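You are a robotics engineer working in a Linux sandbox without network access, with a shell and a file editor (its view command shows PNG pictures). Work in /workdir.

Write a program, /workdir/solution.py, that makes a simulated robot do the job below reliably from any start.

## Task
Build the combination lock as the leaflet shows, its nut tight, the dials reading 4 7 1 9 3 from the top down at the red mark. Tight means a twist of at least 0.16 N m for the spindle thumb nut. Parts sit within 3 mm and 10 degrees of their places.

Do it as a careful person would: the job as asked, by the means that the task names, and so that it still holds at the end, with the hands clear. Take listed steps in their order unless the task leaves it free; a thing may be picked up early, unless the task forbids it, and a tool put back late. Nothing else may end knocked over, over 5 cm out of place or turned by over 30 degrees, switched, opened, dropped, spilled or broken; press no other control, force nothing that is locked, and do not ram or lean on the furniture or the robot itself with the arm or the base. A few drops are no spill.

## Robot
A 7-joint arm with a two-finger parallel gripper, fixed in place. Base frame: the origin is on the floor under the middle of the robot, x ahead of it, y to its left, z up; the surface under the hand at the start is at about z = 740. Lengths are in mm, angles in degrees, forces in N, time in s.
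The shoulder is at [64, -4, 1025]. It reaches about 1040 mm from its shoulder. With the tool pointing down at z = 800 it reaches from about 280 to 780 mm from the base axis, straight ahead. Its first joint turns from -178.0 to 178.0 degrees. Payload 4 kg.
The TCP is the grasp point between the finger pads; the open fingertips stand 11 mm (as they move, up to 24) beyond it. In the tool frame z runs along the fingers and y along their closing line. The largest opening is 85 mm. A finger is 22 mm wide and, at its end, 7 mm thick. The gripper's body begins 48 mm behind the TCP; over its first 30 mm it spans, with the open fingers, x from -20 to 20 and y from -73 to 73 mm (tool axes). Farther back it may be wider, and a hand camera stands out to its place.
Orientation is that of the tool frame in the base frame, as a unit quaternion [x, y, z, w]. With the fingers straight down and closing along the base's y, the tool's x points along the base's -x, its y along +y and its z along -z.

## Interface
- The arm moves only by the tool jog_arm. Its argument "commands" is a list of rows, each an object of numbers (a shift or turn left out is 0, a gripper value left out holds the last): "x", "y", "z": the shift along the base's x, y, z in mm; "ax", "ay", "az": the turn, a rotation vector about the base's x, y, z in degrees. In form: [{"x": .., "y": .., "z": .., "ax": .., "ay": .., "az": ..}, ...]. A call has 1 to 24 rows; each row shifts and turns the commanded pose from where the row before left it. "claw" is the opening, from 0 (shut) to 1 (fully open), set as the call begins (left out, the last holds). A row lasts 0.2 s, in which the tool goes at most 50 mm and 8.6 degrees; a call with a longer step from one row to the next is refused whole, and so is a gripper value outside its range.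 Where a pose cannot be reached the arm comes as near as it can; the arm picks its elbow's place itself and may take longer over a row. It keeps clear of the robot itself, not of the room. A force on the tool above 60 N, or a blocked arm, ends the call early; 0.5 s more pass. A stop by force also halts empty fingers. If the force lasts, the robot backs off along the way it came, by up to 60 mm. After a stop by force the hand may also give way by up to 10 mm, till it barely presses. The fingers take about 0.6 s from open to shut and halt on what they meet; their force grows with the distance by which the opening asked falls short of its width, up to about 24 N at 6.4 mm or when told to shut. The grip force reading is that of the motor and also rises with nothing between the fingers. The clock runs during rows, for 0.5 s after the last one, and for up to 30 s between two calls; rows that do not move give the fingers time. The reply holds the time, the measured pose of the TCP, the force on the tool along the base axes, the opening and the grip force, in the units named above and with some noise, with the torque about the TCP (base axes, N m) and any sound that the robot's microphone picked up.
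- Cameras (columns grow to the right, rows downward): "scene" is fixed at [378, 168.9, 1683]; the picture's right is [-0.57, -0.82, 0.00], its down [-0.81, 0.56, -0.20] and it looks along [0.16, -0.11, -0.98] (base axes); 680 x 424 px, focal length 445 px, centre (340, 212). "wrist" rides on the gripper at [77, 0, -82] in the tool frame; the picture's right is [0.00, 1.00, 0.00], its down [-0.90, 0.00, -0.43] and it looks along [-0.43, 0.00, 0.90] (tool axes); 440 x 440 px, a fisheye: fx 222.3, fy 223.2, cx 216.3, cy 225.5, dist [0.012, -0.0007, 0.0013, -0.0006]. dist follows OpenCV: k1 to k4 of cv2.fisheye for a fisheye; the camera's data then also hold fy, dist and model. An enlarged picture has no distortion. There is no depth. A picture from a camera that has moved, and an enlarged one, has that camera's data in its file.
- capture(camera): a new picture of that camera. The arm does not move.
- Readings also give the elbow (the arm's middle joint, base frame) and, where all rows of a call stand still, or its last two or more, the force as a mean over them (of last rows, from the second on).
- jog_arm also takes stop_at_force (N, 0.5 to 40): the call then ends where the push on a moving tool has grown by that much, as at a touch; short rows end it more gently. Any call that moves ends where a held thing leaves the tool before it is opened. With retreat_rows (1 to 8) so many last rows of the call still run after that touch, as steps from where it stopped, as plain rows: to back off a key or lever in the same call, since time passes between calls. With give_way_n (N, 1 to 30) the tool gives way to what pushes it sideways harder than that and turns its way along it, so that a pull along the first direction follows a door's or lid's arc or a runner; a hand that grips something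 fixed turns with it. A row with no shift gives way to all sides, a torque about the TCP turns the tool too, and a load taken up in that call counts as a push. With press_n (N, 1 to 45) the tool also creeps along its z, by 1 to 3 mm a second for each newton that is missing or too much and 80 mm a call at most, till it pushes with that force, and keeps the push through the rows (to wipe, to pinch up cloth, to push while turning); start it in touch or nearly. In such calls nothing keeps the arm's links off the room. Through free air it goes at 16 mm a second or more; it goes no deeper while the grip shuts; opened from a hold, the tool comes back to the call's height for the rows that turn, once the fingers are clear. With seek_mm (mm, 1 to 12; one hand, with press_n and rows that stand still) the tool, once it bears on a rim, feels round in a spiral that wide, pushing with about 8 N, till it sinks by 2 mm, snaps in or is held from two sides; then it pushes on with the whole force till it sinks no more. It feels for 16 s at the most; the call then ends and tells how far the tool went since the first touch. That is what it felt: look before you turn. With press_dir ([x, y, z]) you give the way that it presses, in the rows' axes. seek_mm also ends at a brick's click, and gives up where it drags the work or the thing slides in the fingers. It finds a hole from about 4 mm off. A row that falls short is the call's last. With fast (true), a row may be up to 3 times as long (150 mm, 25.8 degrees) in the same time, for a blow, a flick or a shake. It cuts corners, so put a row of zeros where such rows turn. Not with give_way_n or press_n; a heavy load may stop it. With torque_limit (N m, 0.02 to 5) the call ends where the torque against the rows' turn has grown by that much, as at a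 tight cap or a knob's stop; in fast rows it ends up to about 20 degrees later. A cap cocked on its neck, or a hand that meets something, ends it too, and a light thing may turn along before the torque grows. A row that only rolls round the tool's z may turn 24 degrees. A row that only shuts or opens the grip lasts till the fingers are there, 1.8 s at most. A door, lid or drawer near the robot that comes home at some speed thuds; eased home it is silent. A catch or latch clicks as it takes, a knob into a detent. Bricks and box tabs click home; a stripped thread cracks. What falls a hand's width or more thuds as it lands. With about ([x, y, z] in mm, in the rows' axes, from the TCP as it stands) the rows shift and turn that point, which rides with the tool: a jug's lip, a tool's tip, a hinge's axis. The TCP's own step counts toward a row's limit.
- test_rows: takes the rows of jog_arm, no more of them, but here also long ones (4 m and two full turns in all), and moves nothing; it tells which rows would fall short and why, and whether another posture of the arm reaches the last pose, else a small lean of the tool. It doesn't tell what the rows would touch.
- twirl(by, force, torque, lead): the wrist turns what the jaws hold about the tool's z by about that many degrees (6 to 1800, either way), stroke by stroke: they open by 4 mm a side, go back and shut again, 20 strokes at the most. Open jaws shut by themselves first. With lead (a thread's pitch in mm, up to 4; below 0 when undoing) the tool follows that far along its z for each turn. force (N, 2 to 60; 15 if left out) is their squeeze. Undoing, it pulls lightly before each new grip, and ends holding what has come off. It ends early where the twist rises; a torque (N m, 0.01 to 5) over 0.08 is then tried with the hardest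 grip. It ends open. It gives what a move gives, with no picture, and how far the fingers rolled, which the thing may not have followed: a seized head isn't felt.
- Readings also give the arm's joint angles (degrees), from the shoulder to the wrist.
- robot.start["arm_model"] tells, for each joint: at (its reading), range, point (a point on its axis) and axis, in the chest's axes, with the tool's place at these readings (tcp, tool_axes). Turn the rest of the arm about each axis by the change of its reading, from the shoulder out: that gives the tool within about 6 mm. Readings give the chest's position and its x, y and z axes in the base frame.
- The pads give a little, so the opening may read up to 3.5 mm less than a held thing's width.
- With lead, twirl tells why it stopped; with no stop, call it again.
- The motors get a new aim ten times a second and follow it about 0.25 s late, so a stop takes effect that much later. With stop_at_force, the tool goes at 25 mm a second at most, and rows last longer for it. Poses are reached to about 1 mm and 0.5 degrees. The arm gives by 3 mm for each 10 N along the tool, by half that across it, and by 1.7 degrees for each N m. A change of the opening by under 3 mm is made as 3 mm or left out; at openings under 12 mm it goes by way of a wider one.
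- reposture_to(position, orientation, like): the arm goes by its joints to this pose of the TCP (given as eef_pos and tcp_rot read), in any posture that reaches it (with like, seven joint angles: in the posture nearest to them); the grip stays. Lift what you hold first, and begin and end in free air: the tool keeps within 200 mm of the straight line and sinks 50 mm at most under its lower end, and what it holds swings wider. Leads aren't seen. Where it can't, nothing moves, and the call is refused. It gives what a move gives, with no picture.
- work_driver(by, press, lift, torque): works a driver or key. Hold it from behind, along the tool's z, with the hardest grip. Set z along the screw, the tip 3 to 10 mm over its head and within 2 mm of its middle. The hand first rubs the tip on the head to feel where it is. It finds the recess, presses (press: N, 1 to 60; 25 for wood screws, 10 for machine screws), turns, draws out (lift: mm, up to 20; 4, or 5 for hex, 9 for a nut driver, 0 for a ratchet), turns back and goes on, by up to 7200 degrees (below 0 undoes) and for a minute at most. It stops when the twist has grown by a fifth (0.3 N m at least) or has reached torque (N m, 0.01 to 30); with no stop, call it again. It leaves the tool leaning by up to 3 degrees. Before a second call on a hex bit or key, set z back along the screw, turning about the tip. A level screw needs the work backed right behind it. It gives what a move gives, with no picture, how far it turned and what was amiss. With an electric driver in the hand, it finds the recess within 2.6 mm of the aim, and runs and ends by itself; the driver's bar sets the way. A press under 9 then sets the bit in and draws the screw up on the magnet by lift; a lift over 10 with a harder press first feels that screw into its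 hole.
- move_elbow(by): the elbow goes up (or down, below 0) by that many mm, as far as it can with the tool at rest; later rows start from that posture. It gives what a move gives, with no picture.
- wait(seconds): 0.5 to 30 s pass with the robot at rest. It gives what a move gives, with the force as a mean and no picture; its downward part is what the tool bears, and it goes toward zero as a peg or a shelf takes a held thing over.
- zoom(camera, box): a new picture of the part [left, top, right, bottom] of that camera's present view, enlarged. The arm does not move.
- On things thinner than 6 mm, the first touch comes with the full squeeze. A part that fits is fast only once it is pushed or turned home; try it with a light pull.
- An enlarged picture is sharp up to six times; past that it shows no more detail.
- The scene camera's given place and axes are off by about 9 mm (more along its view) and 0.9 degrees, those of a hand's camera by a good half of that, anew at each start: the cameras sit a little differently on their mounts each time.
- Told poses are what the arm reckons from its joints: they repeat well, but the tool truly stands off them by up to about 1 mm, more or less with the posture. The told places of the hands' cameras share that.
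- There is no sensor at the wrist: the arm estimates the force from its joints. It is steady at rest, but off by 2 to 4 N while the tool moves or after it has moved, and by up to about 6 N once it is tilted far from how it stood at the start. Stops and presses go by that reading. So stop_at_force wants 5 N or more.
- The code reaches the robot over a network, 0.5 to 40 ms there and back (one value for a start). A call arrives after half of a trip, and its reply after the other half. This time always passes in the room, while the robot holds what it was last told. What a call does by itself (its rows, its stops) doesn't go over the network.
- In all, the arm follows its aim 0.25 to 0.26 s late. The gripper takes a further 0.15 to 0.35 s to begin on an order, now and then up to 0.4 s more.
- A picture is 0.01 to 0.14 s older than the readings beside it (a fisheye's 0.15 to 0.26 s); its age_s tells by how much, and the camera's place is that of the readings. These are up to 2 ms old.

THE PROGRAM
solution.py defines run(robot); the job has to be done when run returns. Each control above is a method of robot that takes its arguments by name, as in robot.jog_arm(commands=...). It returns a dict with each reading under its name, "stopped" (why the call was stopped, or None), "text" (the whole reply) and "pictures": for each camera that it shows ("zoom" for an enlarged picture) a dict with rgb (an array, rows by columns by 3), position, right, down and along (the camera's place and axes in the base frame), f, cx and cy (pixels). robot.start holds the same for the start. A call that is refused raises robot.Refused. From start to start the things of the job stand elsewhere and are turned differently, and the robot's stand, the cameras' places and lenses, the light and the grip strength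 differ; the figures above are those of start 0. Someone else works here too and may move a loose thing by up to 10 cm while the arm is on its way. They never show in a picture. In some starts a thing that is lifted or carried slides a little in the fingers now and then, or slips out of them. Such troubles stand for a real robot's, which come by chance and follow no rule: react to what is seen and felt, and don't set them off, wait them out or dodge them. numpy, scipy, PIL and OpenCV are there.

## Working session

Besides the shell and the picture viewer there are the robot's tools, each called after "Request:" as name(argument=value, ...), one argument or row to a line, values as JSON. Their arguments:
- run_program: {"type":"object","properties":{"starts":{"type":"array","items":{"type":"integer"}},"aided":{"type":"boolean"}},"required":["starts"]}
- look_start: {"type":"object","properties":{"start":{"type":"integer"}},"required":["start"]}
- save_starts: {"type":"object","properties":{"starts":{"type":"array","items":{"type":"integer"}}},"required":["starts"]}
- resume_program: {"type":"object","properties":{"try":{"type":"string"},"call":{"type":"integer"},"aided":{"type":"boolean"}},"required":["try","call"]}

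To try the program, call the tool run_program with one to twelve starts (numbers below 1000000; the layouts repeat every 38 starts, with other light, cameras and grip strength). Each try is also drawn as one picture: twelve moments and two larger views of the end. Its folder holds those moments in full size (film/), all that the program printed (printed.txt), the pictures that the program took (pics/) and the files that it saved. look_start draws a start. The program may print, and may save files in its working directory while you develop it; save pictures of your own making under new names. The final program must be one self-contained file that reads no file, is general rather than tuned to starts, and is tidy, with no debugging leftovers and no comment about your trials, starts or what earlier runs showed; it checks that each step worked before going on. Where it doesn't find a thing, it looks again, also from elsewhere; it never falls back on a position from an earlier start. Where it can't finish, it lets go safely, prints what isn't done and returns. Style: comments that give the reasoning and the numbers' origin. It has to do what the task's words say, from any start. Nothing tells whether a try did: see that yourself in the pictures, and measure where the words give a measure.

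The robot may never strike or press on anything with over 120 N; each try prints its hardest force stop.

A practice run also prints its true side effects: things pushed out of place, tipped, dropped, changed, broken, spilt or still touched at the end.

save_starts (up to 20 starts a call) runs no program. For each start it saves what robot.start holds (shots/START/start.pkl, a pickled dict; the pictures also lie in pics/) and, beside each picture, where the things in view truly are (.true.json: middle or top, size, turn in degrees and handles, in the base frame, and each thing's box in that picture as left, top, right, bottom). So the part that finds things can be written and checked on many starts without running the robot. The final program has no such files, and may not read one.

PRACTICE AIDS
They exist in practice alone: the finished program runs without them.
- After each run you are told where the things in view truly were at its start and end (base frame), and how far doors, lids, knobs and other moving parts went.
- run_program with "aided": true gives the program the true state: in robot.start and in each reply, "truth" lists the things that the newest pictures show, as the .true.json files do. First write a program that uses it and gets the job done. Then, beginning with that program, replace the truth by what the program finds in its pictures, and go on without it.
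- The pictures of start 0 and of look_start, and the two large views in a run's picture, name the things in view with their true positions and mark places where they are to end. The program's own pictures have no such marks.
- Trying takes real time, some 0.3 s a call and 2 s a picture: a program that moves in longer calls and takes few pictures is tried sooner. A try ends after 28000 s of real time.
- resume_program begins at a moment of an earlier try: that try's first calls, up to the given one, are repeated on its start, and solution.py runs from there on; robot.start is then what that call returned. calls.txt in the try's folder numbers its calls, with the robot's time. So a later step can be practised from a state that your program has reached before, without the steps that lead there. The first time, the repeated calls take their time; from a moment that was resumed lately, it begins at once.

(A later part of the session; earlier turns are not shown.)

Request:
run_program(
  starts=[0,7,11,13,2,9,20,21,22,23],
)

```text
start 0: the program ran to its end; ended at 1559 s after 652 calls; force stops 0; side effects: none; picture: runs/022_start0/film.png
truly, at the start (base frame, mm): dial core middle [540.0, 250.0, 756.0], turned -70.0 degrees; number dial middle [416.0, 40.0, 745.0], turned -109.0 degrees; dial core middle [546.0, 293.0, 756.0], turned -26.0 degrees; number dial middle [538.0, -106.0, 756.0], turned -70.0 degrees; dial core middle [701.0, 44.0, 756.0], turned -136.0 degrees; number dial middle [591.0, 14.0, 756.0], turned 74.0 degrees; dial core middle [657.0, 262.0, 756.0], turned -67.0 degrees; number dial middle [604.0, -96.0, 756.0], turned -65.0 degrees; dial core middle [715.0, 102.0, 756.0], turned 114.0 degrees; number dial middle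 [678.0, -95.0, 756.0], turned 152.0 degrees; end collar middle [506.0, 191.0, 758.0], turned 135.0 degrees; spindle thumb nut middle [375.0, 157.0, 746.0], turned -4.0 degrees; lock spindle middle [610.0, 112.0, 811.0], turned -90.0 degrees; combination lock board middle [610.0, 120.0, 745.0], turned -90.0 degrees
truly, at the end (base frame, mm): number dial middle [610.0, 120.0, 822.0], turned 35.0 degrees; number dial middle [610.0, 121.0, 832.0], turned 180.0 degrees; number dial middle [610.0, 120.0, 841.0], turned -72.0 degrees; number dial middle [610.0, 121.0, 802.0], turned -35.0 degrees; number dial middle [610.0, 121.0, 812.0], turned 106.0 degrees; end collar middle [618.0, 120.0, 853.0], turned -90.0 degrees; spindle thumb nut middle [610.0, 120.0, 868.0], turned 83.0 degrees; lock spindle middle [610.0, 112.0, 811.0], turned -90.0 degrees; combination lock board middle [610.0, 120.0, 745.0], turned -90.0 degrees
True [14.7, 12.8, -2.7, 87.4, -0.6, 0.2, -1.8]
True [14.7, 12.8, -2.7, 87.4, -0.6, 0.2, -1.8]
True [71.1, 36.8, 96.6, 89.1, 143.2, -94.7, -141.5]
untwisted [17.1, 12.6, 0.3, 87.6, -0.2, 79.6, -1.9] 99.0
   trouble the part slipped out of the fingers
dial 1 (at 3): the dial isn't where it was
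core 2: the part slipped out of the fingers
The lock is built and its nut is tight.

start 7: the program ran to its end; ended at 1630 s after 671 calls; force stops 0; side effects: none; picture: runs/022_start7/film.png
truly, at the start (base frame, mm): dial core middle [640.0, 350.0, 756.0], turned -70.0 degrees; number dial middle [486.0, 108.0, 745.0], turned 57.0 degrees; dial core middle [647.0, 408.0, 756.0], turned -111.0 degrees; number dial middle [563.0, 26.0, 756.0], turned 51.0 degrees; dial core middle [693.0, 328.0, 756.0], turned -163.0 degrees; number dial middle [709.0, 107.0, 756.0], turned 104.0 degrees; dial core middle [839.0, 323.0, 756.0], turned -63.0 degrees; number dial middle [710.0, 20.0, 756.0], turned -50.0 degrees; dial core middle [843.0, 275.0, 756.0], turned -169.0 degrees; number dial middle [768.0, 94.0, 756.0], turned -5.0 degrees; end collar middle [526.0, 305.0, 747.0], turned 4.0 degrees; spindle thumb nut middle [605.0, 170.0, 757.0], turned -90.0 degrees; lock spindle middle [710.0, 212.0, 811.0], turned -90.0 degrees
truly, at the end (base frame, mm): number dial middle [710.0, 220.0, 822.0], turned 36.0 degrees; number dial middle [711.0, 220.0, 812.0], turned 107.0 degrees; number dial middle [711.0, 221.0, 832.0], turned 179.0 degrees; number dial middle [711.0, 219.0, 841.0], turned -73.0 degrees; number dial middle [710.0, 220.0, 802.0], turned -36.0 degrees; end collar middle [719.0, 220.0, 853.0], turned -91.0 degrees; spindle thumb nut middle [710.0, 220.0, 868.0], turned 58.0 degrees; lock spindle middle [710.0, 212.0, 811.0], turned -90.0 degrees; combination lock board middle [710.0, 220.0, 745.0], turned -90.0 degrees
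True [11.4, 13.1, -7.5, 87.2, -3.2, -0.1, 1.2]
True [11.1, 13.2, -7.8, 87.2, -3.2, 0.0, 1.2]
True [71.4, 37.0, 96.7, 89.0, 143.4, -94.5, -141.6]
untwisted [17.7, 12.9, 0.8, 87.2, -0.2, 80.1, -1.7] 97.0
The lock is built and its nut is tight.

start 11: the program ran to its end; ended at 1486 s after 583 calls; force stops 0; side effects: none; picture: runs/022_start11/film.png
truly, at the start (base frame, mm): dial core middle [591.0, 369.0, 756.0], turned -56.0 degrees; number dial middle [530.0, 109.0, 756.0], turned 17.0 degrees; dial core middle [591.0, 458.0, 756.0], turned 83.0 degrees; number dial middle [544.0, 41.0, 756.0], turned 40.0 degrees; dial core middle [663.0, 305.0, 756.0], turned -143.0 degrees; number dial middle [701.0, 99.0, 756.0], turned -163.0 degrees; dial core middle [767.0, 286.0, 756.0], turned 6.0 degrees; number dial middle [670.0, 15.0, 756.0], turned -179.0 degrees; dial core middle [756.0, 236.0, 756.0], turned -173.0 degrees; number dial middle [767.0, 62.0, 756.0], turned -32.0 degrees; end collar middle [514.0, 331.0, 758.0], turned 92.0 degrees; spindle thumb nut middle [423.0, 276.0, 746.0], turned -63.0 degrees; lock spindle middle [660.0, 212.0, 811.0], turned -90.0 degrees; combination lock board middle [660.0, 220.0, 745.0], turned -90.0 degrees
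truly, at the end (base frame, mm): number dial middle [660.0, 221.0, 802.0], turned -38.0 degrees; number dial middle [660.0, 220.0, 832.0], turned -178.0 degrees; number dial middle [661.0, 221.0, 842.0], turned -74.0 degrees; number dial middle [661.0, 221.0, 822.0], turned 39.0 degrees; number dial middle [660.0, 219.0, 812.0], turned 109.0 degrees; end collar middle [668.0, 221.0, 854.0], turned -90.0 degrees; spindle thumb nut middle [660.0, 220.0, 867.0], turned -144.0 degrees; lock spindle middle [660.0, 212.0, 811.0], turned -90.0 degrees; combination lock board middle [660.0, 220.0, 745.0], turned -90.0 degrees
True [10.8, 13.1, -7.8, 87.3, -3.8, -0.2, 2.1]
True [10.8, 13.1, -7.8, 87.3, -3.8, -0.2, 2.1]
True [71.0, 36.9, 96.5, 89.1, 143.1, -94.7, -141.0]
untwisted [18.8, 12.6, 2.5, 87.5, -0.7, 79.9, -1.4] 98.1
The lock is built and its nut is tight.

start 13: the program ran to its end; ended at 1477 s after 627 calls; force stops 0; side effects: none; picture: runs/022_start13/film.png
truly, at the start (base frame, mm): dial core middle [547.0, 38.0, 756.0], turned 59.0 degrees; number dial middle [504.0, 98.0, 756.0], turned 66.0 degrees; dial core middle [540.0, 420.0, 756.0], turned -125.0 degrees; number dial middle [494.0, 19.0, 756.0], turned 97.0 degrees; dial core middle [663.0, 20.0, 756.0], turned -24.0 degrees; number dial middle [636.0, 113.0, 756.0], turned -145.0 degrees; dial core middle [712.0, 272.0, 756.0], turned -14.0 degrees; number dial middle [610.0, 20.0, 756.0], turned -50.0 degrees; dial core middle [700.0, 95.0, 756.0], turned -21.0 degrees; number dial middle [752.0, 23.0, 756.0], turned -153.0 degrees; end collar middle [496.0, 223.0, 758.0], turned -85.0 degrees; spindle thumb nut middle [492.0, 170.0, 757.0], turned 111.0 degrees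; lock spindle middle [610.0, 212.0, 811.0], turned -90.0 degrees; combination lock board middle [610.0, 220.0, 745.0], turned -90.0 degrees
truly, at the end (base frame, mm): number dial middle [610.0, 220.0, 802.0], turned -36.0 degrees; number dial middle [610.0, 220.0, 822.0], turned 37.0 degrees; number dial middle [611.0, 220.0, 841.0], turned -72.0 degrees; number dial middle [610.0, 220.0, 812.0], turned 108.0 degrees; number dial middle [610.0, 221.0, 832.0], turned 180.0 degrees; end collar middle [619.0, 220.0, 853.0], turned -90.0 degrees; spindle thumb nut middle [610.0, 220.0, 868.0], turned -79.0 degrees; lock spindle middle [610.0, 212.0, 811.0], turned -90.0 degrees; combination lock board middle [610.0, 220.0, 745.0], turned -90.0 degrees
True [11.9, 12.8, -6.2, 87.5, -2.3, -0.2, 0.3]
True [11.6, 12.8, -6.5, 87.4, -2.3, -0.2, 0.4]
True [71.4, 36.9, 97.1, 89.2, 143.0, -94.7, -141.5]
untwisted [17.5, 12.7, 0.6, 87.5, -0.2, 79.7, -1.9] 98.3
The lock is built and its nut is tight.

start 2: the program ran to its end; ended at 1435 s after 591 calls; force stops 0; side effects: none; picture: runs/022_start2/film.png
truly, at the start (base frame, mm): dial core middle [590.0, 300.0, 756.0], turned -70.0 degrees; number dial middle [526.0, 51.0, 756.0], turned 25.0 degrees; dial core middle [598.0, 344.0, 756.0], turned -48.0 degrees; number dial middle [464.0, -78.0, 745.0], turned -136.0 degrees; dial core middle [788.0, 357.0, 756.0], turned 49.0 degrees; number dial middle [638.0, 36.0, 756.0], turned 139.0 degrees; dial core middle [740.0, 133.0, 756.0], turned 20.0 degrees; number dial middle [660.0, -30.0, 756.0], turned -50.0 degrees; dial core middle [788.0, 133.0, 756.0], turned 140.0 degrees; number dial middle [743.0, 25.0, 756.0], turned -147.0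 degrees; end collar middle [530.0, 237.0, 758.0], turned 47.0 degrees; spindle thumb nut middle [447.0, 115.0, 746.0], turned -122.0 degrees; lock spindle middle [660.0, 162.0, 811.0], turned -90.0 degrees; combination lock board middle [660.0, 170.0, 745.0], turned -90.0 degrees
truly, at the end (base frame, mm): number dial middle [661.0, 171.0, 812.0], turned 108.0 degrees; number dial middle [659.0, 170.0, 832.0], turned -180.0 degrees; number dial middle [661.0, 171.0, 841.0], turned -72.0 degrees; number dial middle [660.0, 170.0, 822.0], turned 36.0 degrees; number dial middle [661.0, 170.0, 802.0], turned -36.0 degrees; end collar middle [669.0, 170.0, 853.0], turned -91.0 degrees; spindle thumb nut middle [660.0, 170.0, 868.0], turned 46.0 degrees; lock spindle middle [660.0, 162.0, 811.0], turned -90.0 degrees; combination lock board middle [660.0, 170.0, 745.0], turned -90.0 degrees
True [10.3, 12.8, -8.3, 87.5, -5.3, 0.4, 3.5]
True [10.8, 12.9, -7.8, 87.4, -5.3, 0.3, 3.5]
True [71.4, 36.8, 96.9, 89.5, 143.2, -94.3, -141.4]
untwisted [17.5, 12.9, 0.5, 87.4, -0.1, 79.9, -2.1] 97.4
The lock is built and its nut is tight.

start 9: the program ran to its end; ended at 1620 s after 689 calls; force stops 0; side effects: none; picture: runs/022_start9/film.png
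truly, at the start (base frame, mm): dial core middle [540.0, 350.0, 756.0], turned -70.0 degrees; number dial middle [364.0, 113.0, 745.0], turned -39.0 degrees; dial core middle [542.0, 395.0, 756.0], turned 120.0 degrees; number dial middle [465.0, -14.0, 756.0], turned -165.0 degrees; dial core middle [719.0, 288.0, 756.0], turned -31.0 degrees; number dial middle [604.0, 100.0, 756.0], turned -141.0 degrees; dial core middle [647.0, 368.0, 756.0], turned 93.0 degrees; number dial middle [610.0, 20.0, 756.0], turned -50.0 degrees; dial core middle [751.0, 127.0, 756.0], turned 13.0 degrees; number dial middle [680.0, 55.0, 756.0], turned -160.0 degrees; end collar middle [419.0, 314.0, 747.0], turned -134.0 degrees; spindle thumb nut middle [376.0, 202.0, 746.0], turned 131.0 degrees; lock spindle middle [610.0, 212.0, 811.0], turned -90.0 degrees; combination lock board middle [610.0, 220.0, 745.0], turned -90.0 degrees
truly, at the end (base frame, mm): number dial middle [609.0, 220.0, 822.0], turned 36.0 degrees; number dial middle [609.0, 220.0, 832.0], turned 179.0 degrees; number dial middle [611.0, 220.0, 841.0], turned -72.0 degrees; number dial middle [609.0, 219.0, 812.0], turned 108.0 degrees; number dial middle [610.0, 220.0, 802.0], turned -36.0 degrees; end collar middle [618.0, 220.0, 853.0], turned -89.0 degrees; spindle thumb nut middle [610.0, 220.0, 868.0], turned -17.0 degrees; lock spindle middle [610.0, 212.0, 811.0], turned -90.0 degrees; combination lock board middle [610.0, 220.0, 745.0], turned -90.0 degrees
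True [12.9, 12.9, -5.1, 87.0, -3.2, 0.5, 1.5]
True [12.9, 12.9, -5.1, 87.0, -3.2, 0.4, 1.5]
True [71.2, 36.7, 96.5, 88.9, 143.5, -94.8, -141.3]
untwisted [17.3, 12.4, 0.5, 87.9, -0.2, 79.3, -1.6] 96.2
The lock is built and its nut is tight.

start 20: the program ran to its end; ended at 904 s after 365 calls; force stops 0; side effects: none; picture: runs/022_start20/film.png
truly, at the start (base frame, mm): dial core middle [590.0, 300.0, 756.0], turned -70.0 degrees; number dial middle [495.0, 77.0, 750.0], turned 100.0 degrees; dial core middle [590.0, 370.0, 756.0], turned -125.0 degrees; number dial middle [518.0, -10.0, 756.0], turned 16.0 degrees; dial core middle [781.0, 270.0, 756.0], turned -9.0 degrees; number dial middle [660.0, 40.0, 756.0], turned 125.0 degrees; dial core middle [732.0, 353.0, 756.0], turned -72.0 degrees; number dial middle [660.0, -30.0, 756.0], turned -50.0 degrees; dial core middle [742.0, 125.0, 756.0], turned 114.0 degrees; number dial middle [723.0, 10.0, 756.0], turned -16.0 degrees; end collar middle [470.0, 233.0, 747.0], turned 121.0 degrees; spindle thumb nut middle [424.0, 126.0, 746.0], turned -25.0 degrees; lock spindle middle [660.0, 162.0, 811.0], turned -90.0 degrees; combination lock board middle [660.0, 170.0, 745.0], turned -90.0 degrees
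truly, at the end (base frame, mm): number dial middle [660.0, 170.0, 841.0], turned -72.0 degrees; number dial middle [659.0, 171.0, 832.0], turned 180.0 degrees; number dial middle [660.0, 171.0, 802.0], turned -36.0 degrees; number dial middle [660.0, 171.0, 822.0], turned 36.0 degrees; number dial middle [659.0, 170.0, 812.0], turned 107.0 degrees; end collar middle [669.0, 170.0, 853.0], turned -90.0 degrees; spindle thumb nut middle [660.0, 170.0, 868.0], turned 155.0 degrees; lock spindle middle [660.0, 162.0, 811.0], turned -90.0 degrees; combination lock board middle [660.0, 170.0, 745.0], turned -90.0 degrees
The lock is built and its nut is tight.

start 21: the program ran to its end; ended at 914 s after 379 calls; force stops 0; side effects: none; picture: runs/022_start21/film.png
truly, at the start (base frame, mm): dial core middle [540.0, 400.0, 756.0], turned -70.0 degrees; number dial middle [451.0, 111.0, 752.0], turned 121.0 degrees; dial core middle [540.0, 470.0, 756.0], turned -125.0 degrees; number dial middle [539.0, 20.0, 756.0], turned -84.0 degrees; dial core middle [747.0, 361.0, 756.0], turned -89.0 degrees; number dial middle [576.0, 157.0, 756.0], turned 4.0 degrees; dial core middle [741.0, 299.0, 756.0], turned 159.0 degrees; number dial middle [610.0, 70.0, 756.0], turned -50.0 degrees; dial core middle [746.0, 96.0, 756.0], turned -64.0 degrees; number dial middle [679.0, 153.0, 756.0], turned -143.0 degrees; end collar middle [441.0, 370.0, 750.0], turned 134.0 degrees; spindle thumb nut middle [481.0, 218.0, 757.0], turned -42.0 degrees; lock spindle middle [610.0, 262.0, 811.0], turned -90.0 degrees; combination lock board middle [610.0, 270.0, 745.0], turned -90.0 degrees
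truly, at the end (base frame, mm): number dial middle [610.0, 271.0, 841.0], turned -73.0 degrees; number dial middle [610.0, 271.0, 832.0], turned 180.0 degrees; number dial middle [610.0, 270.0, 802.0], turned -36.0 degrees; number dial middle [610.0, 270.0, 822.0], turned 36.0 degrees; number dial middle [611.0, 270.0, 812.0], turned 108.0 degrees; end collar middle [619.0, 270.0, 853.0], turned -90.0 degrees; spindle thumb nut middle [610.0, 270.0, 868.0], turned 119.0 degrees; lock spindle middle [610.0, 262.0, 811.0], turned -90.0 degrees; combination lock board middle [610.0, 270.0, 745.0], turned -90.0 degrees
The lock is built and its nut is tight.

start 22: the program ran to its end; ended at 885 s after 358 calls; force stops 0; side effects: none; picture: runs/022_start22/film.png
truly, at the start (base frame, mm): dial core middle [548.0, 475.0, 756.0], turned -76.0 degrees; number dial middle [540.0, 190.0, 756.0], turned -90.0 degrees; dial core middle [543.0, 404.0, 756.0], turned 69.0 degrees; number dial middle [517.0, 70.0, 756.0], turned -145.0 degrees; dial core middle [596.0, 419.0, 756.0], turned 1.0 degrees; number dial middle [601.0, 182.0, 756.0], turned -140.0 degrees; dial core middle [692.0, 293.0, 756.0], turned -164.0 degrees; number dial middle [610.0, 120.0, 756.0], turned -50.0 degrees; dial core middle [705.0, 519.0, 756.0], turned -19.0 degrees; number dial middle [713.0, 136.0, 756.0], turned -34.0 degrees; end collar middle [438.0, 362.0, 750.0], turned 81.0 degrees; spindle thumb nut middle [398.0, 263.0, 746.0], turned 123.0 degrees
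truly, at the end (base frame, mm): number dial middle [611.0, 321.0, 812.0], turned 108.0 degrees; number dial middle [610.0, 320.0, 841.0], turned -73.0 degrees; number dial middle [609.0, 321.0, 802.0], turned -36.0 degrees; number dial middle [610.0, 320.0, 832.0], turned -179.0 degrees; number dial middle [611.0, 320.0, 822.0], turned 36.0 degrees; end collar middle [619.0, 320.0, 853.0], turned -90.0 degrees; spindle thumb nut middle [610.0, 320.0, 868.0], turned -53.0 degrees; lock spindle middle [610.0, 312.0, 811.0], turned -90.0 degrees; combination lock board middle [610.0, 320.0, 745.0], turned -90.0 degrees
The lock is built and its nut is tight.

start 23: the program ran to its end; ended at 886 s after 363 calls; force stops 0; side effects: none; picture: runs/022_start23/film.png
truly, at the start (base frame, mm): dial core middle [540.0, 250.0, 756.0], turned -70.0 degrees; number dial middle [481.0, 14.0, 756.0], turned -165.0 degrees; dial core middle [540.0, 320.0, 756.0], turned -125.0 degrees; number dial middle [513.0, -116.0, 756.0], turned -68.0 degrees; dial core middle [629.0, 307.0, 756.0], turned -112.0 degrees; number dial middle [600.0, 15.0, 756.0], turned -102.0 degrees; dial core middle [683.0, 307.0, 756.0], turned 105.0 degrees; number dial middle [601.0, -72.0, 756.0], turned 32.0 degrees; dial core middle [731.0, 120.0, 756.0], turned 24.0 degrees; number dial middle [672.0, 1.0, 756.0], turned 125.0 degrees; end collar middle [483.0, 166.0, 758.0], turned 165.0 degrees; spindle thumb nut middle [453.0, 99.0, 753.0], turned 127.0 degrees; lock spindle middle [610.0, 112.0, 811.0], turned -90.0 degrees; combination lock board middle [610.0, 120.0, 745.0], turned -90.0 degrees
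truly, at the end (base frame, mm): number dial middle [610.0, 120.0, 822.0], turned 36.0 degrees; number dial middle [610.0, 120.0, 841.0], turned -73.0 degrees; number dial middle [610.0, 120.0, 802.0], turned -35.0 degrees; number dial middle [610.0, 121.0, 832.0], turned 180.0 degrees; number dial middle [610.0, 120.0, 812.0], turned 108.0 degrees; end collar middle [619.0, 121.0, 853.0], turned -90.0 degrees; spindle thumb nut middle [610.0, 120.0, 868.0], turned 3.0 degrees; lock spindle middle [610.0, 112.0, 811.0], turned -90.0 degrees; combination lock board middle [610.0, 120.0, 745.0], turned -90.0 degrees
thumb nut: the part slipped out of the fingers
The lock is built and its nut is tight.
```

```bash
cd /workdir && ls && wc -l src/*.py && cat src/a_head.py
```

```text
M5.pkl
ba.py
brief.sh
d5.pkl
d6.pkl
devh.py
devrun.py
digits.pkl
dm.py
e1.py
e10.py
e11.py
e12.py
e13.py
e14.py
e2.py
e3.py
e4.py
e5.py
e6.py
e7.py
e8.py
e9.py
ed.py
lib0.py
m1.py
m2.py
m3.py
mk.sh
mont.py
off.py
only.py
pics
runs
shots
show.sh
solution.py
src
start0
t1.py
t10.py
t11.py
t12.py
t13.py
t14.py
t14b.py
t15.py
t16.py
t17.py
t18.py
t2.py
t3.py
t4.py
t5.py
t6.py
t7.py
t8.py
t9.py
vis0.py
x5.pkl
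x5b.pkl
  114 src/a_head.py
  417 src/b_vision.py
  338 src/c_arm.py
  681 src/d_job.py
    7 src/dev.py
 1557 total
"""Builds the combination lock: five times a core and a dial, then the end collar and the thumb nut.

The hand camera is first calibrated on the spindle. Every part is then measured by fitting its
outline to the edges of an enlarged picture: where it lies, how it sits in the fingers, and how it
sits on the spindle afterwards. A part that can't go straight from where it lies to the spindle
(too far out, tilted, wrong side up) is first laid flat on a free spot of the board.

Lengths are in mm and angles in degrees. Poses are 4 x 4 matrices, in the base frame unless named
otherwise. A part's frame has its origin in the part's middle, z along the bore and x toward the
keyway (for a dial: toward the digit 0). The spindle's frame has its origin on the tip, z up and x
toward the key and the red mark.
"""
from collections import namedtuple
from itertools import islice, product

import cv2
import numpy as np
from numpy.linalg import inv, norm
from scipy.spatial.transform import Rotation

CODE = (4, 7, 1, 9, 3)      # from the top down
TABLE_Z = 740.0             # as told; only a first guess, the spindle's height is measured

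# Sizes of the kit, measured in hand-camera pictures. radius: of the body; face and hole: outer and
# inner edge of the flat face; span: how far lugs, knurl or shackle stand out from the axis.
Kind = namedtuple("Kind", "name count radius height face hole span")
CORE = Kind("core", 5, 10.6, 10.0, 10.6, 6.45, 12.6)
DIAL = Kind("dial", 5, 17.0, 9.6, 17.0, 13.0, 17.0)
COLLAR = Kind("collar", 1, 17.0, 14.0, 17.0, 6.4, 34.0)
NUT = Kind("nut", 1, 14.0, 13.0, 13.15, 4.95, 14.0)
KINDS = (CORE, DIAL, COLLAR, NUT)
KEYWAY_END, KEYWAY_HALF = 8.65, 2.25    # the keyway's radial end and half width
BAND_HALF = 4.3                         # half the height of a dial's white band
SHACKLE_X, SHACKLE_R = -22.0, 12.0      # middle and outer radius of the collar's loop
HUB_R, HUB_HOLE, HUB_HEIGHT = 8.35, 4.4, 3.0    # the hub on the nut's underside

# The spindle and what it stands on; heights count from the tip.
TIP_R, SHAFT_R, FOOT_R = 3.0, 6.0, 17.0
SHOULDER_Z, SEAT_Z, BLOCK_Z, BOARD_Z, UNDER_Z = -13.0, -75.0, -97.0, -121.0, -132.0
BLOCK_HALF = (44.7, 54.7)
BOARD_HALF = (150.0, 320.0)
TABLE_HALF = 700.0          # half the table's length; the board lies midway, and a wall may stand at either end
LEVEL = 10.0                # a core with its dial takes this much of the spindle
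PITCH = 1.25                # M8 thread
THREAD_START_Z, THREAD_END_Z = -2.2, -10.0      # the nut's underside as it first bears, and when it is down

# The dials' digits 0 to 9, as 15 rows of 8 pixels of 0.5 mm; a row is one byte.
GLYPHS = ("107c7eeeeeeeeeeeeeeeeeeefe7e18", "0c1c7c7c1c1c1c1c1c1c1c1c1c1c1c", "1c7e7e77e7e70e0e1c3838707fff7e",
          "387efeee0e1e1c1e0eeeeeeefe7c38", "1e3e3e3e3e7e6e6e6eeeffff0e0e0e", "1e7e7e60687e7e660666e6ee7e7e18",
          "007e7e66e6e0fefefee6e6ee7e7e18", "7efe7e0e0e1c1c1c38383878707070", "187e7eeee67e7e7eeee6e6ee7e7c18",
          "187e7ee6e6e6ee7e7e0666ee7e7e18")


# ---------------------------------------------------------------------------------- poses

def pose(position=(0, 0, 0), turn=(0, 0, 0)):
    """A pose from a position and a rotation vector."""
    result = np.eye(4)
    result[:3, :3] = Rotation.from_rotvec(turn, degrees=True).as_matrix()
    result[:3, 3] = position
    return result


def spin(angle):
    return pose(turn=(0, 0, angle))


def shift(x=0.0, y=0.0, z=0.0):
    return pose((x, y, z))


def turned(frame, turn):
    """A pose turned about its own origin by a rotation vector in base axes."""
    return pose(frame[:3, 3], turn) @ shift(*-frame[:3, 3]) @ frame


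def apply(frame, points):
    return np.asarray(points) @ frame[:3, :3].T + frame[:3, 3]


def unit(vector):
    return np.asarray(vector) / (norm(vector, axis=-1, keepdims=True) + 1e-12)


def wrap(angle):
    return (angle + 180.0) % 360.0 - 180.0


def heading(vector):
    return np.degrees(np.arctan2(vector[1], vector[0]))


def angle_between(a, b):
    return np.degrees(np.arccos(np.clip(unit(a) @ unit(b), -1, 1)))


def turn_between(a, b):
    """Rotation vector, in base axes, that takes pose a to pose b."""
    return Rotation.from_matrix(b[:3, :3] @ a[:3, :3].T).as_rotvec(degrees=True)


def swing(a, b):
    """Shortest rotation vector that takes direction a to direction b."""
    return unit(np.cross(a, b)) * angle_between(a, b)


def leaning(amount, toward):
    """Rotation vector that tips the upward direction by `amount` toward a heading."""
    return amount * np.array([-np.sin(np.radians(toward)), np.cos(np.radians(toward)), 0.0])


UP = np.array([0.0, 0.0, 1.0])
FLIP = pose(turn=(180, 0, 0))   # tool straight down, its camera on the +x side; or a part turned over
```

```bash
cd /workdir && cat src/b_vision.py
```

```text
# ---------------------------------------------------------------------------------- outlines
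# An outline is an array with a row (point, tangent) for each bit of edge that an eye can see.

def arc(radius, z, count, start=0.0, end=360.0, x=0.0):
    a = np.radians(start + (end - start) * (np.arange(count) + 0.5) / count)
    return np.c_[x + radius * np.cos(a), radius * np.sin(a), np.full(count, z), -np.sin(a), np.cos(a), 0 * a]


def line(a, b, count):
    a, b = np.array(a, float), np.array(b, float)
    along = (np.arange(count)[:, None] + 0.5) / count
    return np.c_[a + along * (b - a), np.tile(unit(b - a), (count, 1))]


def rectangle(half, z, count):
    corners = [(half[0] * i, half[1] * j, z) for i, j in ((1, 1), (-1, 1), (-1, -1), (1, -1))]
    return np.vstack([line(corners[k - 1], corners[k], count) for k in range(4)])


def facing(eye, radius):
    """The range of headings in which a cylinder's wall faces the eye."""
    half = np.degrees(np.arccos(min(0.999, radius / (norm(eye[:2]) + 1e-9))))
    return heading(eye) - half, heading(eye) + half


def flanks(eye, radius, low, high, count):
    """The two straight edges of a cylinder's silhouette."""
    ends = [(radius * np.cos(a), radius * np.sin(a)) for a in np.radians(facing(eye, radius))]
    return np.vstack([line((*end, low), (*end, high), count) for end in ends])


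def behind(points, eye, radius, low, high):
    """Which points a cylinder round the z axis hides from the eye."""
    ray = eye - points[:, :3]
    nearest = -np.sum(points[:, :2] * ray[:, :2], axis=1) / np.sum(ray[:, :2] ** 2, axis=1)
    enter, leave = np.maximum((low - points[:, 2]) / ray[:, 2], 0), (high - points[:, 2]) / ray[:, 2]
    passing = points[:, :2] + np.clip(nearest, enter, leave)[:, None] * ray[:, :2]
    return (norm(passing, axis=1) < radius) & (leave > 0)


def round_outline(kind, eye):
    """The edges of a part that don't change when it turns about its axis."""
    side = np.copysign(1, eye[2])       # seen from below, the part is drawn upside down and then mirrored
    eye, end = eye * (1, 1, side), kind.height / 2
    low, top = -end, end                # of the wall
    first, last = facing(eye, kind.radius)
    wall = last - first > 100           # seen more steeply, the wall's edges run into each other
    face = eye[2] > 0.2 * norm(eye)     # seen more flatly, the face's edges do
    edges = [arc(HUB_HOLE if kind is NUT and side < 0 else kind.hole, end, 32)] if face else []
    if kind is NUT:
        low, top = (low + HUB_HEIGHT, top) if side > 0 else (low, top - HUB_HEIGHT)
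        edges += [arc(HUB_R, end, 30)] if side < 0 else []
        edges += [] if face else [flanks(eye, HUB_R, -side * end, side * (HUB_HEIGHT - end), 5)]
    if kind is DIAL and wall:
        # On the near side the white band's edges outshine the black rim's.
        edges += [arc(kind.face, top, 30, last, first + 360), arc(kind.radius, BAND_HALF, 24, first, last),
                  arc(kind.radius, -BAND_HALF, 18, first + 15, last - 15)]
    else:
        rim = arc(kind.face, top, 54)
        edges.append(rim[~behind(rim, eye, HUB_R, top, end)] if top < end else rim)
        if wall and (kind is not NUT or not face):      # the nut's knurl mirrors what it stands on
            edges.append(arc((kind.radius + kind.face) / 2, low, 18, first, last))
    if wall:
        edges.append(flanks(eye, kind.radius, low + 1, top - 1, 3 if face else 12))
    return np.vstack(edges) * (1, 1, side, 1, 1, side)


def keyed_outline(kind):
    """The edges that tell how a core or the collar is turned."""
    top, mouth = kind.height / 2, kind.hole - 0.1
    edges = [line((mouth, y, top), (KEYWAY_END - 0.3, y, top), 4) for y in (-KEYWAY_HALF, KEYWAY_HALF)]
    edges.append(line((KEYWAY_END, 0.3 - KEYWAY_HALF, top), (KEYWAY_END, KEYWAY_HALF - 0.3, top), 6))
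    if kind is COLLAR:
        edges.append(arc(SHACKLE_R, 0.0, 14, 100, 260, SHACKLE_X))
    return np.vstack(edges)


def spindle_outline(eye, stack=0.0):
    """The block, the spindle's foot, and the shaft above a stack of the given height."""
    top = SEAT_Z + stack
    low = [rectangle(BLOCK_HALF, BLOCK_Z, 14), arc(FOOT_R, BLOCK_Z, 20, *facing(eye, FOOT_R)),
           flanks(eye, FOOT_R, BLOCK_Z, SEAT_Z, 4)]
    if not stack:
        low.append(arc(FOOT_R, SEAT_Z, 40))
    low = np.vstack(low)
    low = low[~behind(low, eye, KEYWAY_END, top, 0) & ~behind(low, eye, FOOT_R - 0.2, BLOCK_Z, top)]
    edges = [low, arc(TIP_R, 0.0, 24)]
    if top + 10 < SHOULDER_Z:
        edges.append(flanks(eye, SHAFT_R, top + 6, SHOULDER_Z - 1, int((SHOULDER_Z - top) / 5)))
    return np.vstack(edges)


# ---------------------------------------------------------------------------------- pictures

def sample(image, pixels):
    """The image at these places; a pixel's middle lies at half-integer coordinates."""
    pixels = (pixels - 0.5).astype(np.float32)
    return cv2.remap(image, pixels[..., 0], pixels[..., 1], cv2.INTER_LINEAR, borderMode=cv2.BORDER_CONSTANT)


class View:
    """A picture free of distortion, with the camera's pose and the picture's edges."""

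    def __init__(self, rgb, camera, focal, centre, valid=None):
        self.rgb, self.camera, self.focal, self.centre = rgb, camera, focal, np.array(centre, float)
        # In logarithms an edge is as strong in shade as in sun; the 20 keeps grain in the blacks down.
        level = cv2.GaussianBlur(np.log(rgb.astype(np.float32) + 20), (0, 0), 1.0)
        self.valid = np.ones(rgb.shape[:2], bool) if valid is None else valid
        self.dx, self.dy = (cv2.Sobel(level, cv2.CV_32F, i, 1 - i) / 8 * self.valid[..., None] for i in (1, 0))
        xx, yy, xy = (self.dx ** 2).sum(2), (self.dy ** 2).sum(2), (self.dx * self.dy).sum(2)
        self.noise = max(0.006, 2 * float(np.sqrt(np.median((xx + yy)[self.valid]))))
        # Each pixel's edge direction at twice its angle, so that dark-to-light equals light-to-dark.
        # Its length nears 1 for all that stands clear of the noise: shape counts, not contrast.
        self.field = np.dstack([xx - yy, 2 * xy]) / (xx + yy + self.noise ** 2)[..., None]

    @property
    def eye(self):
        return self.camera[:3, 3]

    def pixels(self, points, placed=None):
        """Where base-frame points show; with `placed`, points of a frame placed so in the camera's."""
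        local = apply(inv(self.camera) if placed is None else placed, points)
        return local[..., :2] / np.maximum(local[..., 2:], 1e-6) * self.focal + self.centre

    def ray(self, pixel):
        return self.camera[:3, :3] @ unit(np.r_[(np.asarray(pixel) - self.centre) / self.focal, 1.0])

    def at_height(self, pixel, z):
        ray = self.ray(pixel)
        return self.eye + ray * (z - self.eye[2]) / ray[2]

    def colours(self, points):
        return sample(self.rgb, self.pixels(points)).astype(np.float32)

    def trace(self, outline, placed):
        """An outline's pixels and the picture normals there."""
        pixels = self.pixels(outline[:, :3], placed)
        along = unit(self.pixels(outline[:, :3] + 0.05 * outline[:, 3:], placed) - pixels)
        return pixels, along[:, ::-1] * (1, -1)

    def redrawn(self, point, half, grain, along=None):
        """The surroundings of a point, `grain` mm to the pixel, for a camera turned to look `along`."""
        along = unit(point - self.eye) if along is None else along
        camera = turned(self.camera, swing(self.camera[:3, 2], along))
        local = apply(inv(camera), point)
        size, focal = int(2 * half / grain), local[2] / grain
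        centre = size / 2 - local[:2] / local[2] * focal
        grid = np.dstack(np.meshgrid(np.arange(size) + 0.5, np.arange(size) + 0.5))
        source = self.pixels(apply(camera, np.dstack([(grid - centre) / focal, np.ones((size, size))])))
        valid = np.all((source > 4) & (source < np.array(self.rgb.shape[1::-1]) - 4), axis=2)
        smooth = cv2.GaussianBlur(self.rgb, (0, 0), max(0.3, 0.35 * self.focal / focal))
        valid = cv2.erode(valid.astype(np.uint8), np.ones((5, 5), np.uint8)) > 0
        return View(sample(smooth, source), camera, focal, centre, valid)

    def agreement(self, outline, frame):
        """How well the picture's edges follow an outline: 0 by chance, 1 at best."""
        pixels, normals = self.trace(outline, inv(self.camera) @ frame)
        return float(np.mean(np.sum(sample(self.field, pixels[None])[0] * doubled(normals), axis=1)))

    def agreement_map(self, outline, frame):
        """The agreement for every pixel that the frame's origin could be shifted to."""
        pixels, normals = self.trace(outline, inv(self.camera) @ frame)
        offsets = np.rint(pixels - self.pixels(frame[:3, 3])).astype(int)
        reach = np.abs(offsets).max(axis=0)
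        kernel = np.zeros((2 * reach[1] + 1, 2 * reach[0] + 1, 2), np.float32)
        np.add.at(kernel, (offsets[:, 1] + reach[1], offsets[:, 0] + reach[0]), doubled(normals) / len(offsets))
        return sum(cv2.filter2D(self.field[..., k], -1, kernel[..., k], borderType=cv2.BORDER_CONSTANT)
                   for k in range(2))

    def best_shift(self, outline, frame, within):
        """The best agreement within so many mm across the line of sight, and the frame shifted there."""
        scores = self.agreement_map(outline, frame)
        local = apply(inv(self.camera), frame[:3, 3])
        rows, columns = np.indices(scores.shape) + 0.5
        now = self.pixels(frame[:3, 3])
        scores[np.hypot(columns - now[0], rows - now[1]) > within * self.focal / local[2]] = -1
        best = np.unravel_index(scores.argmax(), scores.shape)
        step = (np.array([columns[best], rows[best]]) - now) * local[2] / self.focal
        return float(scores[best]), shift(*(self.camera[:3, :2] @ step)) @ frame

    def nearest_edges(self, pixels, normals, reach):
        """For each pixel the likeliest edge within `reach` pixels along its normal, and a weight."""
        steps = np.arange(-reach - 1, reach + 1.01, 0.5)
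        places = pixels[:, None] + steps[None, :, None] * normals[:, None]
        dx, dy = sample(self.dx, places), sample(self.dy, places)
        nx, ny = normals[:, None, :1], normals[:, None, 1:]
        across, along = norm(dx * nx + dy * ny, axis=2), norm(dx * ny - dy * nx, axis=2)
        before, here, after = across[:, :-2], across[:, 1:-1], across[:, 2:]
        peaks = (here >= before) & (here > after) & (along[:, 1:-1] < 0.5 * here)
        merit = peaks * np.sqrt(here) * np.exp(-(steps[1:-1] / reach) ** 2)
        best = (np.arange(len(pixels)), merit.argmax(axis=1))
        before, here, after = before[best], here[best], after[best]
        # A parabola through the peak gives the fraction of a step.
        fraction = np.clip(0.5 * (before - after) / np.minimum(before - 2 * here + after, -1e-9), -1, 1)
        offset = steps[1:-1][best[1]] + 0.5 * fraction
        return pixels + offset[:, None] * normals, peaks[best] * here ** 2 / (here ** 2 + 4 * self.noise ** 2)


def doubled(normals):
    return np.c_[normals[:, 0] ** 2 - normals[:, 1] ** 2, 2 * normals[:, 0] * normals[:, 1]]


def fit_edges(views, outline, placed, spread, reaches, guesses=None):
    """Finds the numbers x that lay an outline on the edges of all the views.

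    outline(eye) is the model and placed(x, i) its frame in the camera of view i. x starts at zero,
    where it is held as loosely as `spread` says. Edges are sought within each of `reaches` (mm) in
    turn, at first round the frames `guesses` if there are any.
    """
    x, hold = np.zeros(len(spread)), np.diag(1.0 / np.square(spread))
    for turn, reach in enumerate(reaches):
        found = []
        for i, view in enumerate(views):
            frame = guesses[i] if guesses and turn == 0 else placed(x, i)
            model = outline(inv(frame)[:3, 3])
            pixels, normals = view.trace(model, frame)
            size = max(1.5, reach * view.focal / frame[2, 3])
            targets, weights = view.nearest_edges(pixels, normals, size)
            found.append((model[:, :3], targets, normals, weights, np.full(len(model), size)))
        weights, sizes = (np.concatenate([f[k] for f in found]) for k in (3, 4))

        def misses(y):
            return np.concatenate([np.sum((view.pixels(f[0], placed(y, i)) - f[1]) * f[2], axis=1)
                                   for i, (view, f) in enumerate(zip(views, found))])

        slopes = np.array([(misses(x + 0.01 * step) - misses(x)) / 0.01 for step in np.eye(len(x))]).T
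        for slack in (20.0 if guesses and turn == 0 else 1.0, 0.5, 0.25, 0.25):
            miss = misses(x)
            trust = weights / (1 + (miss / (slack * sizes)) ** 2)      # stray edges lose their say
            x = x - np.linalg.solve(slopes.T @ (slopes * trust[:, None]) + hold, slopes.T @ (miss * trust) + hold @ x)
    return x


def fit_frame(views, outline, frame, spread, reaches, guesses=None):
    """Refines a pose; `spread` is for shifts along and turns about its own axes."""
    starts = [inv(view.camera) @ frame for view in views]
    x = fit_edges(views, outline, lambda y, i: starts[i] @ pose(y[:3], y[3:]), spread, reaches, guesses)
    return frame @ pose(x[:3], x[3:])


def eye_in(view, frame):
    return apply(inv(frame), view.eye)


# ---------------------------------------------------------------------------------- measuring parts

def digit_strip():
    """A dial's whole band unrolled, 1 for ink; a column is one degree and a row 0.25 mm."""
    strip = np.zeros((30, 360), np.float32)
    for digit, glyph in enumerate(GLYPHS):
        bits = np.unpackbits(np.frombuffer(bytes.fromhex(glyph), np.uint8)).reshape(15, 8)
        strip[:, 36 * digit + 11:36 * digit + 25] = cv2.resize(bits.astype(np.float32), (14, 30))
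        strip[:, [36 * digit, 36 * digit + 35]] = 0.45     # the rules between the digits
    return cv2.GaussianBlur(np.roll(strip, -18, axis=1), (0, 0), 0.8)


def unrolled_band(view, frame, half):
    """The ink on a dial's band within `half` degrees of the side that faces the camera."""
    a, z = np.meshgrid(np.radians(heading(eye_in(view, frame)) + np.arange(-half, half) + 0.5),
                       np.arange(4.375, -4.4, -0.25))
    grey = view.colours(apply(frame, np.dstack([DIAL.radius * np.cos(a), DIAL.radius * np.sin(a), z]))).mean(2)
    # The paper's brightness changes round the dial; it is what is left once narrow ink is closed over.
    paper = cv2.morphologyEx(np.percentile(grey, 85, axis=0)[None], cv2.MORPH_CLOSE, np.ones((1, 17), np.uint8))
    return (1 - grey / (cv2.blur(paper, (7, 1)) + 1)).clip(-0.2, 1).astype(np.float32)


def read_dial(view, frame, half=52):
    """The dial's frame with x at its 0 and z up the digits, and how far that reading beats any other."""
    band, strip = unrolled_band(view, frame, half), digit_strip()
    strip = np.hstack([strip, strip[:, :2 * half]])
    scores = np.array([np.max([cv2.matchTemplate(strip, np.ascontiguousarray(ink[row:row + 30]),
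                                                 cv2.TM_CCOEFF_NORMED)[0, :360] for row in range(7)], axis=0)
                       for ink in (band, band[::-1, ::-1])])
    over, column = np.unravel_index(scores.argmax(), scores.shape)
    best = scores[over, column]
    scores[over, np.abs(wrap(np.arange(360) - column)) < 18] = -1
    toward_eye = frame @ spin(heading(eye_in(view, frame)))
    return (toward_eye @ FLIP if over else toward_eye) @ spin(-column - half), float(best - scores.max())


def redness(view, frame, radii, heights):
    """How red a band round the axis is at each whole degree of heading; the band runs between two circles."""
    a, r, z = np.radians(np.arange(360)), np.linspace(*radii, 5)[:, None], np.linspace(*heights, 5)[:, None]
    red, green, blue = np.moveaxis(view.colours(apply(frame, np.dstack([r * np.cos(a), r * np.sin(a), z + 0 * a]))), 2, 0)
    # Wood is reddish too, but has far more green than blue; the mark has as little of either.
    share = ((red - green - 2 * np.abs(green - blue)) / (red + 40)).clip(0, None).mean(axis=0)
    return np.convolve(np.tile(share, 3), np.ones(9) / 9, "same")[360:720]


def read_keyway(view, kind, frame):
    """The frame of a core or the collar with x at its keyway, and how far that beats any other turn."""
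    if eye_in(view, frame)[2] < 0:
        frame = frame @ FLIP
    model, turns = keyed_outline(kind), np.arange(0, 360, 2)
    scores = np.array([view.agreement(model, frame @ spin(turn)) for turn in turns])
    top = kind.height / 2
    if kind is COLLAR:      # black in black, its keyway is faint; the red mark lies the same way
        scores += redness(view, frame, (kind.radius + 0.2,) * 2, (top - 1, top))[turns]
    best = turns[scores.argmax()]
    lead = scores.max() - scores[np.abs(wrap(turns - best)) > 20].max()
    frame = fit_frame([view], lambda _: model[:14], frame @ spin(best), (1e-3,) * 5 + (2,), (0.4, 0.3))
    # The mark reaches 1 mm onto the collar's upper face alone; there it scores 0.25 even in glare.
    if kind is COLLAR and redness(view, frame, (kind.radius - 1, kind.radius - 0.4), (top, top))[0] < 0.12:
        frame = frame @ FLIP
    return frame, float(lead)


# fit: the outline's agreement with the edges; read: whether the turn about the axis is seen, not just as guessed.
Sighting = namedtuple("Sighting", "kind frame fit read")
# A part in the open fits by 0.75 or more and one partly hidden by 0.55; other things fit by less than 0.5,
# and parts of another kind by less than 0.7.
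CLEAR_FIT, GOOD_FIT, FAIR_FIT = 0.72, 0.6, 0.5


def all_tilts(middle):
    """Frames whose axes point every way but down, some 13 degrees apart; level ones lie twice as close."""
    rings = [(tilt, max(1, int(28 * np.sin(np.radians(tilt))))) for tilt in range(0, 79, 13)] + [(90, 56)]
    return [pose(middle, leaning(tilt, 360 * k / count)) for tilt, count in rings for k in range(count)]


def tilt_of(frame):
    return angle_between(UP, frame[:3, 2])


def measure_part(views, kind, guesses, within, spread=(3, 3, 3, 6, 6)):
    """Finds a part within so many mm of one of the guessed poses."""
    def outline(eye):
        return round_outline(kind, eye)

    def refined(starts):
        fitted = fit_frame(views, outline, starts[0], (*spread, 1e-3), (1.2, 0.8, 0.5, 0.3, 0.3),
                           [inv(view.camera) @ start for view, start in zip(views, starts)])
        return np.mean([view.agreement(outline(eye_in(view, fitted)), fitted) for view in views]), fitted

    middles = np.array([guess[:3, 3] for guess in guesses])
    half = within + kind.radius + 8 + np.ptp(middles, axis=0).max() / 2
    coarse = [view.redrawn(middles.mean(axis=0), half, max(0.4, half / 80)) for view in views]
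    matches = [[view.best_shift(outline(eye_in(view, guess)), guess, within) for view in coarse] for guess in guesses]
    matches.sort(key=lambda match: -sum(score for score, _ in match))
    fit, frame = max((refined([found for _, found in match]) for match in matches[:5]), key=lambda result: result[0])
    read = True
    if kind is NUT:     # with the knurl in the same place, the hub may be on its other side
        over = frame @ shift(z=HUB_HEIGHT) @ FLIP
        fit, frame = max((fit, frame), refined([over] * len(views)), key=lambda result: result[0])
    else:
        reading, lead = max((read_dial(view, frame) if kind is DIAL else read_keyway(view, kind, frame)
                            for view in views), key=lambda reading: reading[1])
        read = lead > (0.03 if kind is DIAL else 0.25)
        frame = reading if read else frame
    if kind is CORE and frame[2, 2] < 0:    # it is the same both ways up
        frame = frame @ FLIP
    return Sighting(kind, frame, float(fit), read)


# ---------------------------------------------------------------------------------- finding things

def green(rgb):
    """The board's green is 1.5 times its red; a colour cast takes greys to 1.15 at the most."""
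    red, middle, blue = np.moveaxis(rgb.astype(np.float32), -1, 0)
    return (middle > 1.2 * red + 2) & (middle > 1.05 * blue)


def wooden(rgb):
    """The table has three times as much red as blue; paper and steel have 1.1 times as much."""
    red, middle, blue = np.moveaxis(rgb.astype(np.float32), -1, 0)
    return (red > 1.7 * blue + 4) & (red > 1.1 * middle)


def mean_over(image, radius, width=-1):
    """The mean round each pixel: over a disc, or over a ring of the given width."""
    half = radius + abs(width) + 4
    kernel = cv2.GaussianBlur(cv2.circle(np.zeros((2 * half + 1,) * 2, np.float32), (half, half), radius, 1, width), (0, 0), 2)
    return cv2.filter2D(image.astype(np.float32), -1, kernel / kernel.sum(), borderType=cv2.BORDER_CONSTANT)


def find_green(view):
    """The middle of the largest green patch, or None if there is none of 100 square cm."""
    mask = cv2.morphologyEx(green(view.rgb).astype(np.uint8), cv2.MORPH_OPEN, np.ones((3, 3), np.uint8))
    count, _, stats, middles = cv2.connectedComponentsWithStats(mask)
    if count < 2:
        return None
    largest = 1 + stats[1:, cv2.CC_STAT_AREA].argmax()
    point = view.at_height(middles[largest], TABLE_Z)
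    area = stats[largest, cv2.CC_STAT_AREA] * (norm(point - view.eye) / view.focal) ** 2
    return point if area > 10000 and point[2] < view.eye[2] else None


def find_block(view, place):
    """The best match for the block's top amid green, and the spindle's frame there (or half a turn off)."""
    z = TABLE_Z + BLOCK_Z - UNDER_Z
    middle = np.r_[place[:2], z]
    plan = view.redrawn(middle, 260, 1.5, -UP)
    amid_green = mean_over(green(plan.rgb), 62, 12)     # 85 to 100 mm out: just round the block
    turns = range(0, 180, 2)
    scores = np.array([plan.agreement_map(rectangle(BLOCK_HALF, 0, 24), pose(middle, (0, 0, turn))) for turn in turns])
    scores *= np.minimum(amid_green / 0.6, 1)
    turn, row, column = np.unravel_index(scores.argmax(), scores.shape)
    top = plan.at_height((column + 0.5, row + 0.5), z)
    return float(scores.max()), pose(top - BLOCK_Z * UP, (0, 0, turns[turn]))


def spot_things(view, place):
    """(score, point) for all small things in a picture from above, whatever their kind, colour or tilt.

    Such a thing has strong edges that run every way, while grain and borders run one way only.
    Unless it is of brass, it is also a patch of neither green nor wood amid green or wood.
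    """
    plan = view.redrawn(place, 200, 0.7, -UP)      # at this scale a dial's radius is 24 pixels
    xx, yy, xy = (plan.dx ** 2).sum(2), (plan.dy ** 2).sum(2), (plan.dx * plan.dy).sum(2)
    total, along, across = (mean_over(term / (xx + yy + 0.2 ** 2), 24) for term in (xx + yy, xx - yy, 2 * xy))
    smooth = cv2.GaussianBlur(plan.rgb, (0, 0), 1.5)
    odd = plan.valid & ~green(smooth) & ~wooden(smooth)
    scores = total - np.hypot(along, across) + 0.35 * (mean_over(odd, 21) - 1.5 * mean_over(odd, 52, 12)).clip(0, None)
    peaks = (scores > 0.14) & (scores == cv2.dilate(scores, np.ones((31, 31), np.uint8)))
    return [(float(scores[row, column]), plan.at_height((column + 0.5, row + 0.5), place[2]))
            for row, column in np.argwhere(peaks)]
```

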